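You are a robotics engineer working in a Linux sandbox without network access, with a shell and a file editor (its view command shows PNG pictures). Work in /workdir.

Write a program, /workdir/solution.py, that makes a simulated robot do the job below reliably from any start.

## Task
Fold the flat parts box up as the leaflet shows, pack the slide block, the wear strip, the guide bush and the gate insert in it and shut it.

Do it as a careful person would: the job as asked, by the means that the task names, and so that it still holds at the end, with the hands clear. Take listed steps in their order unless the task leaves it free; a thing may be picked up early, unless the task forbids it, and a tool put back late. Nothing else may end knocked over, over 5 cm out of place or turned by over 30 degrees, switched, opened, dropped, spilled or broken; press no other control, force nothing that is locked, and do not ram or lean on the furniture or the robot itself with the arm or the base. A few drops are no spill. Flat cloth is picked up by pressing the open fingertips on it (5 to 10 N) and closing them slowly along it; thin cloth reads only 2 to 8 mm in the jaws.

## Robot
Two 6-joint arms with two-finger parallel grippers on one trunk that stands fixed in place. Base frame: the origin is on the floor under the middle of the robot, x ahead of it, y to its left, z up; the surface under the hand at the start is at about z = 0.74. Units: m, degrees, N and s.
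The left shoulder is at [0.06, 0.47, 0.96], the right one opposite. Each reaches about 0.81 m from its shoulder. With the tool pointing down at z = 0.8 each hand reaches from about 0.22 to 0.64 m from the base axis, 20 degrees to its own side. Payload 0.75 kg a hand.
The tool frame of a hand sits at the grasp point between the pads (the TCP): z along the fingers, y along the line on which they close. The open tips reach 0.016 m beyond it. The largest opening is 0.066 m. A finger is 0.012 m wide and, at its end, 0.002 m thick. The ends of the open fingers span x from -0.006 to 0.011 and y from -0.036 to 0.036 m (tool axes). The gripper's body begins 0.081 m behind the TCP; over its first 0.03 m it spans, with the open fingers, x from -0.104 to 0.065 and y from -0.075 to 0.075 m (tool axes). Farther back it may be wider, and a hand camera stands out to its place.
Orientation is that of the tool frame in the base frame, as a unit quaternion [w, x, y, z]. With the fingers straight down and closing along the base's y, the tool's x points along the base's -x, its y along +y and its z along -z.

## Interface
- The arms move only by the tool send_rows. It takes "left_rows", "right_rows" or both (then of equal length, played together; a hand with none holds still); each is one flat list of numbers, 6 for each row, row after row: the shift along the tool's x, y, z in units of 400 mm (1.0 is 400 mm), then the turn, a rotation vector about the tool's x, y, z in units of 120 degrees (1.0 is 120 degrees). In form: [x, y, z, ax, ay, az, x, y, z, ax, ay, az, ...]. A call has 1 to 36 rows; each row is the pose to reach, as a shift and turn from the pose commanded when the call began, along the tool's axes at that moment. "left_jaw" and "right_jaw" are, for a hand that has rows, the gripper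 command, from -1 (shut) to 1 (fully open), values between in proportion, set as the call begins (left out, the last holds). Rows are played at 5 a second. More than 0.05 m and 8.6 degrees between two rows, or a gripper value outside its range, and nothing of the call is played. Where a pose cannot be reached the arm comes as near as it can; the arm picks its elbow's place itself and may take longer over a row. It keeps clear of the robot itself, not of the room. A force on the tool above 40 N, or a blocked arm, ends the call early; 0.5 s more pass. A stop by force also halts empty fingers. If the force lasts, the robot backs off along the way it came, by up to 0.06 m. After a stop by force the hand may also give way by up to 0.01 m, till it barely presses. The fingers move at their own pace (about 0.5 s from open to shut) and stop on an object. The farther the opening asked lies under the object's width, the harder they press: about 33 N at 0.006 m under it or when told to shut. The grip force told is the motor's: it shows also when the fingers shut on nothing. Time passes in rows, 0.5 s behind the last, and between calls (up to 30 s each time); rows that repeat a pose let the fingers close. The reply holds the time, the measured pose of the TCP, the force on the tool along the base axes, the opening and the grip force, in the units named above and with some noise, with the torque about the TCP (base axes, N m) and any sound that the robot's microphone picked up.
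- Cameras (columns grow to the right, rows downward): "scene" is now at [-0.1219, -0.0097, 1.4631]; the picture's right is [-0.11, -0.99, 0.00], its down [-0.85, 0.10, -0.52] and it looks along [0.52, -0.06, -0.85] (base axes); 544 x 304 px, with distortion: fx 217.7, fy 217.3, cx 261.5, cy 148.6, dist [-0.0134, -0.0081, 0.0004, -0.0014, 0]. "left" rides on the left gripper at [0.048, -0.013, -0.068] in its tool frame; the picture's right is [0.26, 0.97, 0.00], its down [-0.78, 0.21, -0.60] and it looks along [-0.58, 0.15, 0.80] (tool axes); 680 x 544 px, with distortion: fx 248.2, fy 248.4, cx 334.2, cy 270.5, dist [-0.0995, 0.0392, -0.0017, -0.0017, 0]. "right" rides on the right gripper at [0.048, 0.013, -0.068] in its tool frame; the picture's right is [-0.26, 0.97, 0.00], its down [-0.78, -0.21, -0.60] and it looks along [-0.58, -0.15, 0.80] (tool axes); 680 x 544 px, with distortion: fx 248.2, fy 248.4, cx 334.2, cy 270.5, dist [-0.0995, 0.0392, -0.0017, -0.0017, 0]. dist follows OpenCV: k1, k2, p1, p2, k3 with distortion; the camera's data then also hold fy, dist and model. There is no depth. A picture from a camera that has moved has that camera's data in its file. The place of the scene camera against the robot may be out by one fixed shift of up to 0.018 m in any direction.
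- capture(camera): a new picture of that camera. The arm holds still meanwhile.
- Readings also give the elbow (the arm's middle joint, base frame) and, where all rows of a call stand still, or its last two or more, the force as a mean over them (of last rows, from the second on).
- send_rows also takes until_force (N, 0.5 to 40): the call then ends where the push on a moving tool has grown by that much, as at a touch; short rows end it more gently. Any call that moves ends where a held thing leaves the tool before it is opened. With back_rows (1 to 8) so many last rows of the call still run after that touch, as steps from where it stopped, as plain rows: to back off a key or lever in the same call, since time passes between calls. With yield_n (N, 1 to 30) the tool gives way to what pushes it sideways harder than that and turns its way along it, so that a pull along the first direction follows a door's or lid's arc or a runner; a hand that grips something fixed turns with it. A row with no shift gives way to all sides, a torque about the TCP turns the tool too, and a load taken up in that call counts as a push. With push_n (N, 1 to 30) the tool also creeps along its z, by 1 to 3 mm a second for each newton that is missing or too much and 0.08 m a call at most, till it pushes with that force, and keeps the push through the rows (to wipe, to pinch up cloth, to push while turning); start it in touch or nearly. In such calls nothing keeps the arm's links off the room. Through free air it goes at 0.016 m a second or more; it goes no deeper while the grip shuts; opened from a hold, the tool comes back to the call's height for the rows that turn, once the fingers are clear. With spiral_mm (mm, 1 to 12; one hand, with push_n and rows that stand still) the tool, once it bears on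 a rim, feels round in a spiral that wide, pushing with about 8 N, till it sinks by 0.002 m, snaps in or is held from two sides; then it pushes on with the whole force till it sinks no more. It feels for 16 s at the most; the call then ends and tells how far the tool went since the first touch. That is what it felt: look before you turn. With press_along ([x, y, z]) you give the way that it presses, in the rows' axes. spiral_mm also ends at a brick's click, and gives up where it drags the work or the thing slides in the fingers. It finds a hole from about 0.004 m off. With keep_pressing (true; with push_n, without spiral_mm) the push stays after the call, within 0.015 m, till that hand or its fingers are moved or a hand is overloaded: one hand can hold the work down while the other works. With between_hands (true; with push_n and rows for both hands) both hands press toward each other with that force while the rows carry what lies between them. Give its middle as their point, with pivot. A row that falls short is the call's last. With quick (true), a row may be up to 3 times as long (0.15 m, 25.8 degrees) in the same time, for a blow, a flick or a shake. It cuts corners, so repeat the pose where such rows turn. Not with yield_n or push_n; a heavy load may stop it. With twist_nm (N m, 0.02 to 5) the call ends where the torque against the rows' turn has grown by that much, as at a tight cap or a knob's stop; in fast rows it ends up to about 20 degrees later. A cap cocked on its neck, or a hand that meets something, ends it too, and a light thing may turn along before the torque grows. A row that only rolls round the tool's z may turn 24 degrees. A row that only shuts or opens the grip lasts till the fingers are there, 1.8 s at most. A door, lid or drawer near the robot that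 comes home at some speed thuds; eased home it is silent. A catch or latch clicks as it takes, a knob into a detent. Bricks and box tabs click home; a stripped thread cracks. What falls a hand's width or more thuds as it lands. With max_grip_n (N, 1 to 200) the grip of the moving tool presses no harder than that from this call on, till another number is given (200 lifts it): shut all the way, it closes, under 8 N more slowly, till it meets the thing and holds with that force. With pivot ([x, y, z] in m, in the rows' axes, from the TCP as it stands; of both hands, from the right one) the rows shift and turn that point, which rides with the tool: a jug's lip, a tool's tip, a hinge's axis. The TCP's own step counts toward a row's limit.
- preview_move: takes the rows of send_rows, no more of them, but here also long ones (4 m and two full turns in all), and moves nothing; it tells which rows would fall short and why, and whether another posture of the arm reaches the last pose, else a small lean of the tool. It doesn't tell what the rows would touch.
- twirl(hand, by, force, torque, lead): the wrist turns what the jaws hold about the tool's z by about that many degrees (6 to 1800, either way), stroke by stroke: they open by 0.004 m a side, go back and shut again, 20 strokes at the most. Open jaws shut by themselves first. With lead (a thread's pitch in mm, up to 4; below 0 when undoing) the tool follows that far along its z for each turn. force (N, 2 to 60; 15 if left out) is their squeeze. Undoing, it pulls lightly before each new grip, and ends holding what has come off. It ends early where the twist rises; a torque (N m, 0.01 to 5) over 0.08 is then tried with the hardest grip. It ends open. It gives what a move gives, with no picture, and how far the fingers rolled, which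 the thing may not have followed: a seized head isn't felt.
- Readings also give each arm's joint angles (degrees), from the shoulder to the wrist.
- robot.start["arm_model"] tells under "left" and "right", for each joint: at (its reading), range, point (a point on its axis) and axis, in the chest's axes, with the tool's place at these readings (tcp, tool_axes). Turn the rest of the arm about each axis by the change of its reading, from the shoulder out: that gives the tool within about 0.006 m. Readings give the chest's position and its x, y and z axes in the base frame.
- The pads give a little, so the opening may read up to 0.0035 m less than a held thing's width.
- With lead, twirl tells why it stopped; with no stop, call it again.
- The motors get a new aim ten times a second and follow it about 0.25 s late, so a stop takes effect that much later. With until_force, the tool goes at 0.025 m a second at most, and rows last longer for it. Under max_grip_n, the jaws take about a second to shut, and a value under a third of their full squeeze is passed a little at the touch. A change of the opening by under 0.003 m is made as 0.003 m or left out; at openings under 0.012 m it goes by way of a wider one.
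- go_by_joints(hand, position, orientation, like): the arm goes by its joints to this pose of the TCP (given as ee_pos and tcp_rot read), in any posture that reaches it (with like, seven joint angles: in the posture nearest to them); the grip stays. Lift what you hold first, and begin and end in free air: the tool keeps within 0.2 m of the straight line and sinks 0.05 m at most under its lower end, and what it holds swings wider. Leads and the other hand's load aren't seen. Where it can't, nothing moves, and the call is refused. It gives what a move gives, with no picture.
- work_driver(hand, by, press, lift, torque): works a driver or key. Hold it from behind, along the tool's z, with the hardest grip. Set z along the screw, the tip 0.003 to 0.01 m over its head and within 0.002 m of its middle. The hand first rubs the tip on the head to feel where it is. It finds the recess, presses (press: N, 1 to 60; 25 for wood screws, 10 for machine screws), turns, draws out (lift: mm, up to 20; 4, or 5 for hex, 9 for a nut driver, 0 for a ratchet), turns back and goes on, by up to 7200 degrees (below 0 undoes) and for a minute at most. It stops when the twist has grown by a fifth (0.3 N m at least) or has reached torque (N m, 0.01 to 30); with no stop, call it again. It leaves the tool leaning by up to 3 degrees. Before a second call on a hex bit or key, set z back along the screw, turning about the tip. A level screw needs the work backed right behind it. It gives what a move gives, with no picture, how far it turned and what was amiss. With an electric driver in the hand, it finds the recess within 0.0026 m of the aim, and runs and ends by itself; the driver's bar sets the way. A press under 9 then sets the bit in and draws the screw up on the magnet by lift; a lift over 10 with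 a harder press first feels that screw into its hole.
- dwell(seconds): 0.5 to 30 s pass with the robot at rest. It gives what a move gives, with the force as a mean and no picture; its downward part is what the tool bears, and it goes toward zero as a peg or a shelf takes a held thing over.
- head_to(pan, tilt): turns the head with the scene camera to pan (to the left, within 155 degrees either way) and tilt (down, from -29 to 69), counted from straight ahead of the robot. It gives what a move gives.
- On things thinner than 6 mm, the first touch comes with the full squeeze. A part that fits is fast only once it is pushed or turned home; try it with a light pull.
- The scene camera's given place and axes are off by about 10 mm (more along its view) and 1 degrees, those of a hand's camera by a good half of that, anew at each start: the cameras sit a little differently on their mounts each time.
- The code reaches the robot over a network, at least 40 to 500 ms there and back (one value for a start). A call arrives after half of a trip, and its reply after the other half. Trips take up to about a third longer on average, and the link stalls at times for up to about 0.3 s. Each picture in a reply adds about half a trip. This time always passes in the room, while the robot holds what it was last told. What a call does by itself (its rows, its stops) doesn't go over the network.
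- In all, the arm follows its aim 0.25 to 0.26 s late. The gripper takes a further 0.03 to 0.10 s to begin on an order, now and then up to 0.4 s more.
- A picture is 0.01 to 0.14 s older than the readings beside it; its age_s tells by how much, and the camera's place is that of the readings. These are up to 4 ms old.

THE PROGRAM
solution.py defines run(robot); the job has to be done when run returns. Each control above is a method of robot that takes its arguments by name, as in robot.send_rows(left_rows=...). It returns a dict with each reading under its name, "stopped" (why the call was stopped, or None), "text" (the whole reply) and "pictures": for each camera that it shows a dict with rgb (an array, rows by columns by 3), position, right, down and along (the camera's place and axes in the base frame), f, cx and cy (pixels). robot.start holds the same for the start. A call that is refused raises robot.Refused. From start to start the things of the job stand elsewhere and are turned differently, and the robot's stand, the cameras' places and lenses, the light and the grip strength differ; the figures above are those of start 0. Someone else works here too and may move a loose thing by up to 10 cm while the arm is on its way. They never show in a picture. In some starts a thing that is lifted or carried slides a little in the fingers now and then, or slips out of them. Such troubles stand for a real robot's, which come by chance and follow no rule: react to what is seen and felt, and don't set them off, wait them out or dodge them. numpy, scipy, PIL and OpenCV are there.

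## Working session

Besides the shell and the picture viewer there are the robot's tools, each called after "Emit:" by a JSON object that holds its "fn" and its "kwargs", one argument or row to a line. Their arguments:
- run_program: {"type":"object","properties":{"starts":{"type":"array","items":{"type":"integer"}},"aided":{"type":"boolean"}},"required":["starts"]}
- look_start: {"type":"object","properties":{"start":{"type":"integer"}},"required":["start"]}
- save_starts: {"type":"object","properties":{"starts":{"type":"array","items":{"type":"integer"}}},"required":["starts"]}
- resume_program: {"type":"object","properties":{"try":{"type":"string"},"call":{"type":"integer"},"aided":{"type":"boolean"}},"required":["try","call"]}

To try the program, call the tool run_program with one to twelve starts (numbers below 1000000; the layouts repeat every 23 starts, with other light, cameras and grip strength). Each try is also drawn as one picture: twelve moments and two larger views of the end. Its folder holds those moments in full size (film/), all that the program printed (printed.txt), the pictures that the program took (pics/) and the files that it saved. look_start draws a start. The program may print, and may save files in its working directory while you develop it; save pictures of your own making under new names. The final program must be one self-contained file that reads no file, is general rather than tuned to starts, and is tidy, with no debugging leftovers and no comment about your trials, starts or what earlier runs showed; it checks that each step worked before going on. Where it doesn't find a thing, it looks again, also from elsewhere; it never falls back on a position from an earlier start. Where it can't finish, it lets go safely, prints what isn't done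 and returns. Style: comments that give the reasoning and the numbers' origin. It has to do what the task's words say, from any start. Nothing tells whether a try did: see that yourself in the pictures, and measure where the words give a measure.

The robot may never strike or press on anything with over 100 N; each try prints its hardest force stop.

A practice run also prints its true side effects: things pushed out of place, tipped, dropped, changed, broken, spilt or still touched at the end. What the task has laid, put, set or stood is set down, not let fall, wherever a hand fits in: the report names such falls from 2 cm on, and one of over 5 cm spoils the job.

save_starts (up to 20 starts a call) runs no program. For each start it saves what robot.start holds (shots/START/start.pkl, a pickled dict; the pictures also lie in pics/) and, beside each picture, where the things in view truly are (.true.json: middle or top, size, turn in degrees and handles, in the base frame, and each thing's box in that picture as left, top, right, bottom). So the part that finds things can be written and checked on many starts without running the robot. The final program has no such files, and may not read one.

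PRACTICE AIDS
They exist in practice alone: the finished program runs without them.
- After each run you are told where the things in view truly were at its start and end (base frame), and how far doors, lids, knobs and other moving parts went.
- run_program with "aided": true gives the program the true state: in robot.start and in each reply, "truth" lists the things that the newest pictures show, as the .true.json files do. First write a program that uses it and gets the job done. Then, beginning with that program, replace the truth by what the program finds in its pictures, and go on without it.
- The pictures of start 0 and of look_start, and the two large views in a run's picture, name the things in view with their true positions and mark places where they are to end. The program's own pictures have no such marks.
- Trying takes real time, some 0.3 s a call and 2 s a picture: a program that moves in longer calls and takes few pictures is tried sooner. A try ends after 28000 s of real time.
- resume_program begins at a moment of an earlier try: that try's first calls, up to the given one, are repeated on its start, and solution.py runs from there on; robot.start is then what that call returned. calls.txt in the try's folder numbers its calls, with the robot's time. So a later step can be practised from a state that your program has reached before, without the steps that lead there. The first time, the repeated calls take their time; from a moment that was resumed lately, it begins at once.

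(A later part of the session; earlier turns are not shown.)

View /workdir/pics/ends_086.png

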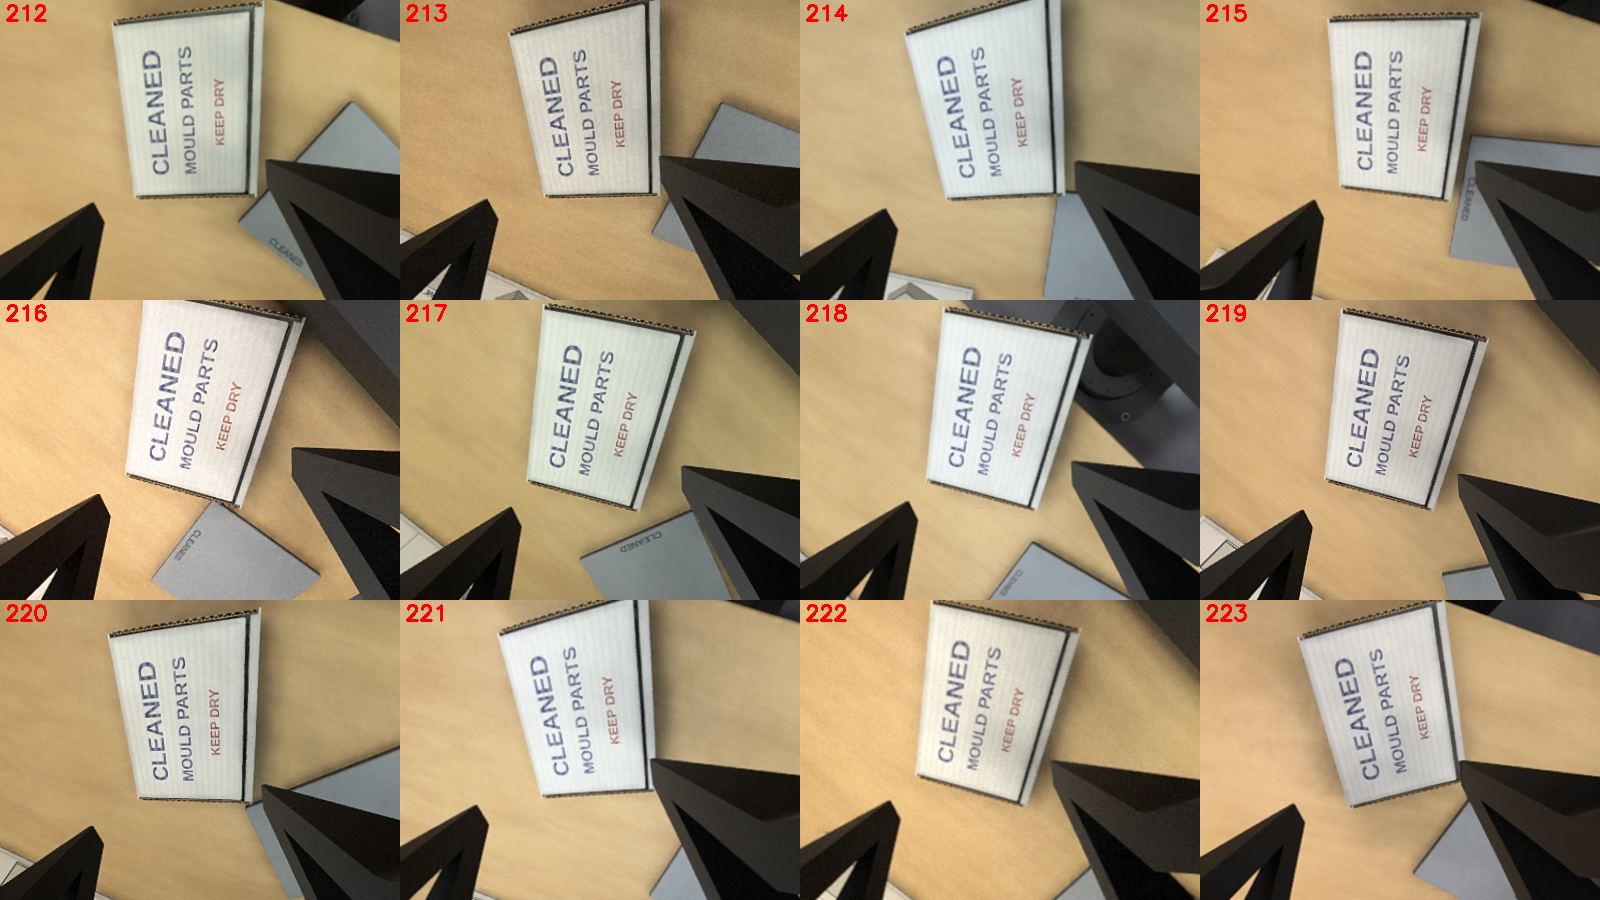

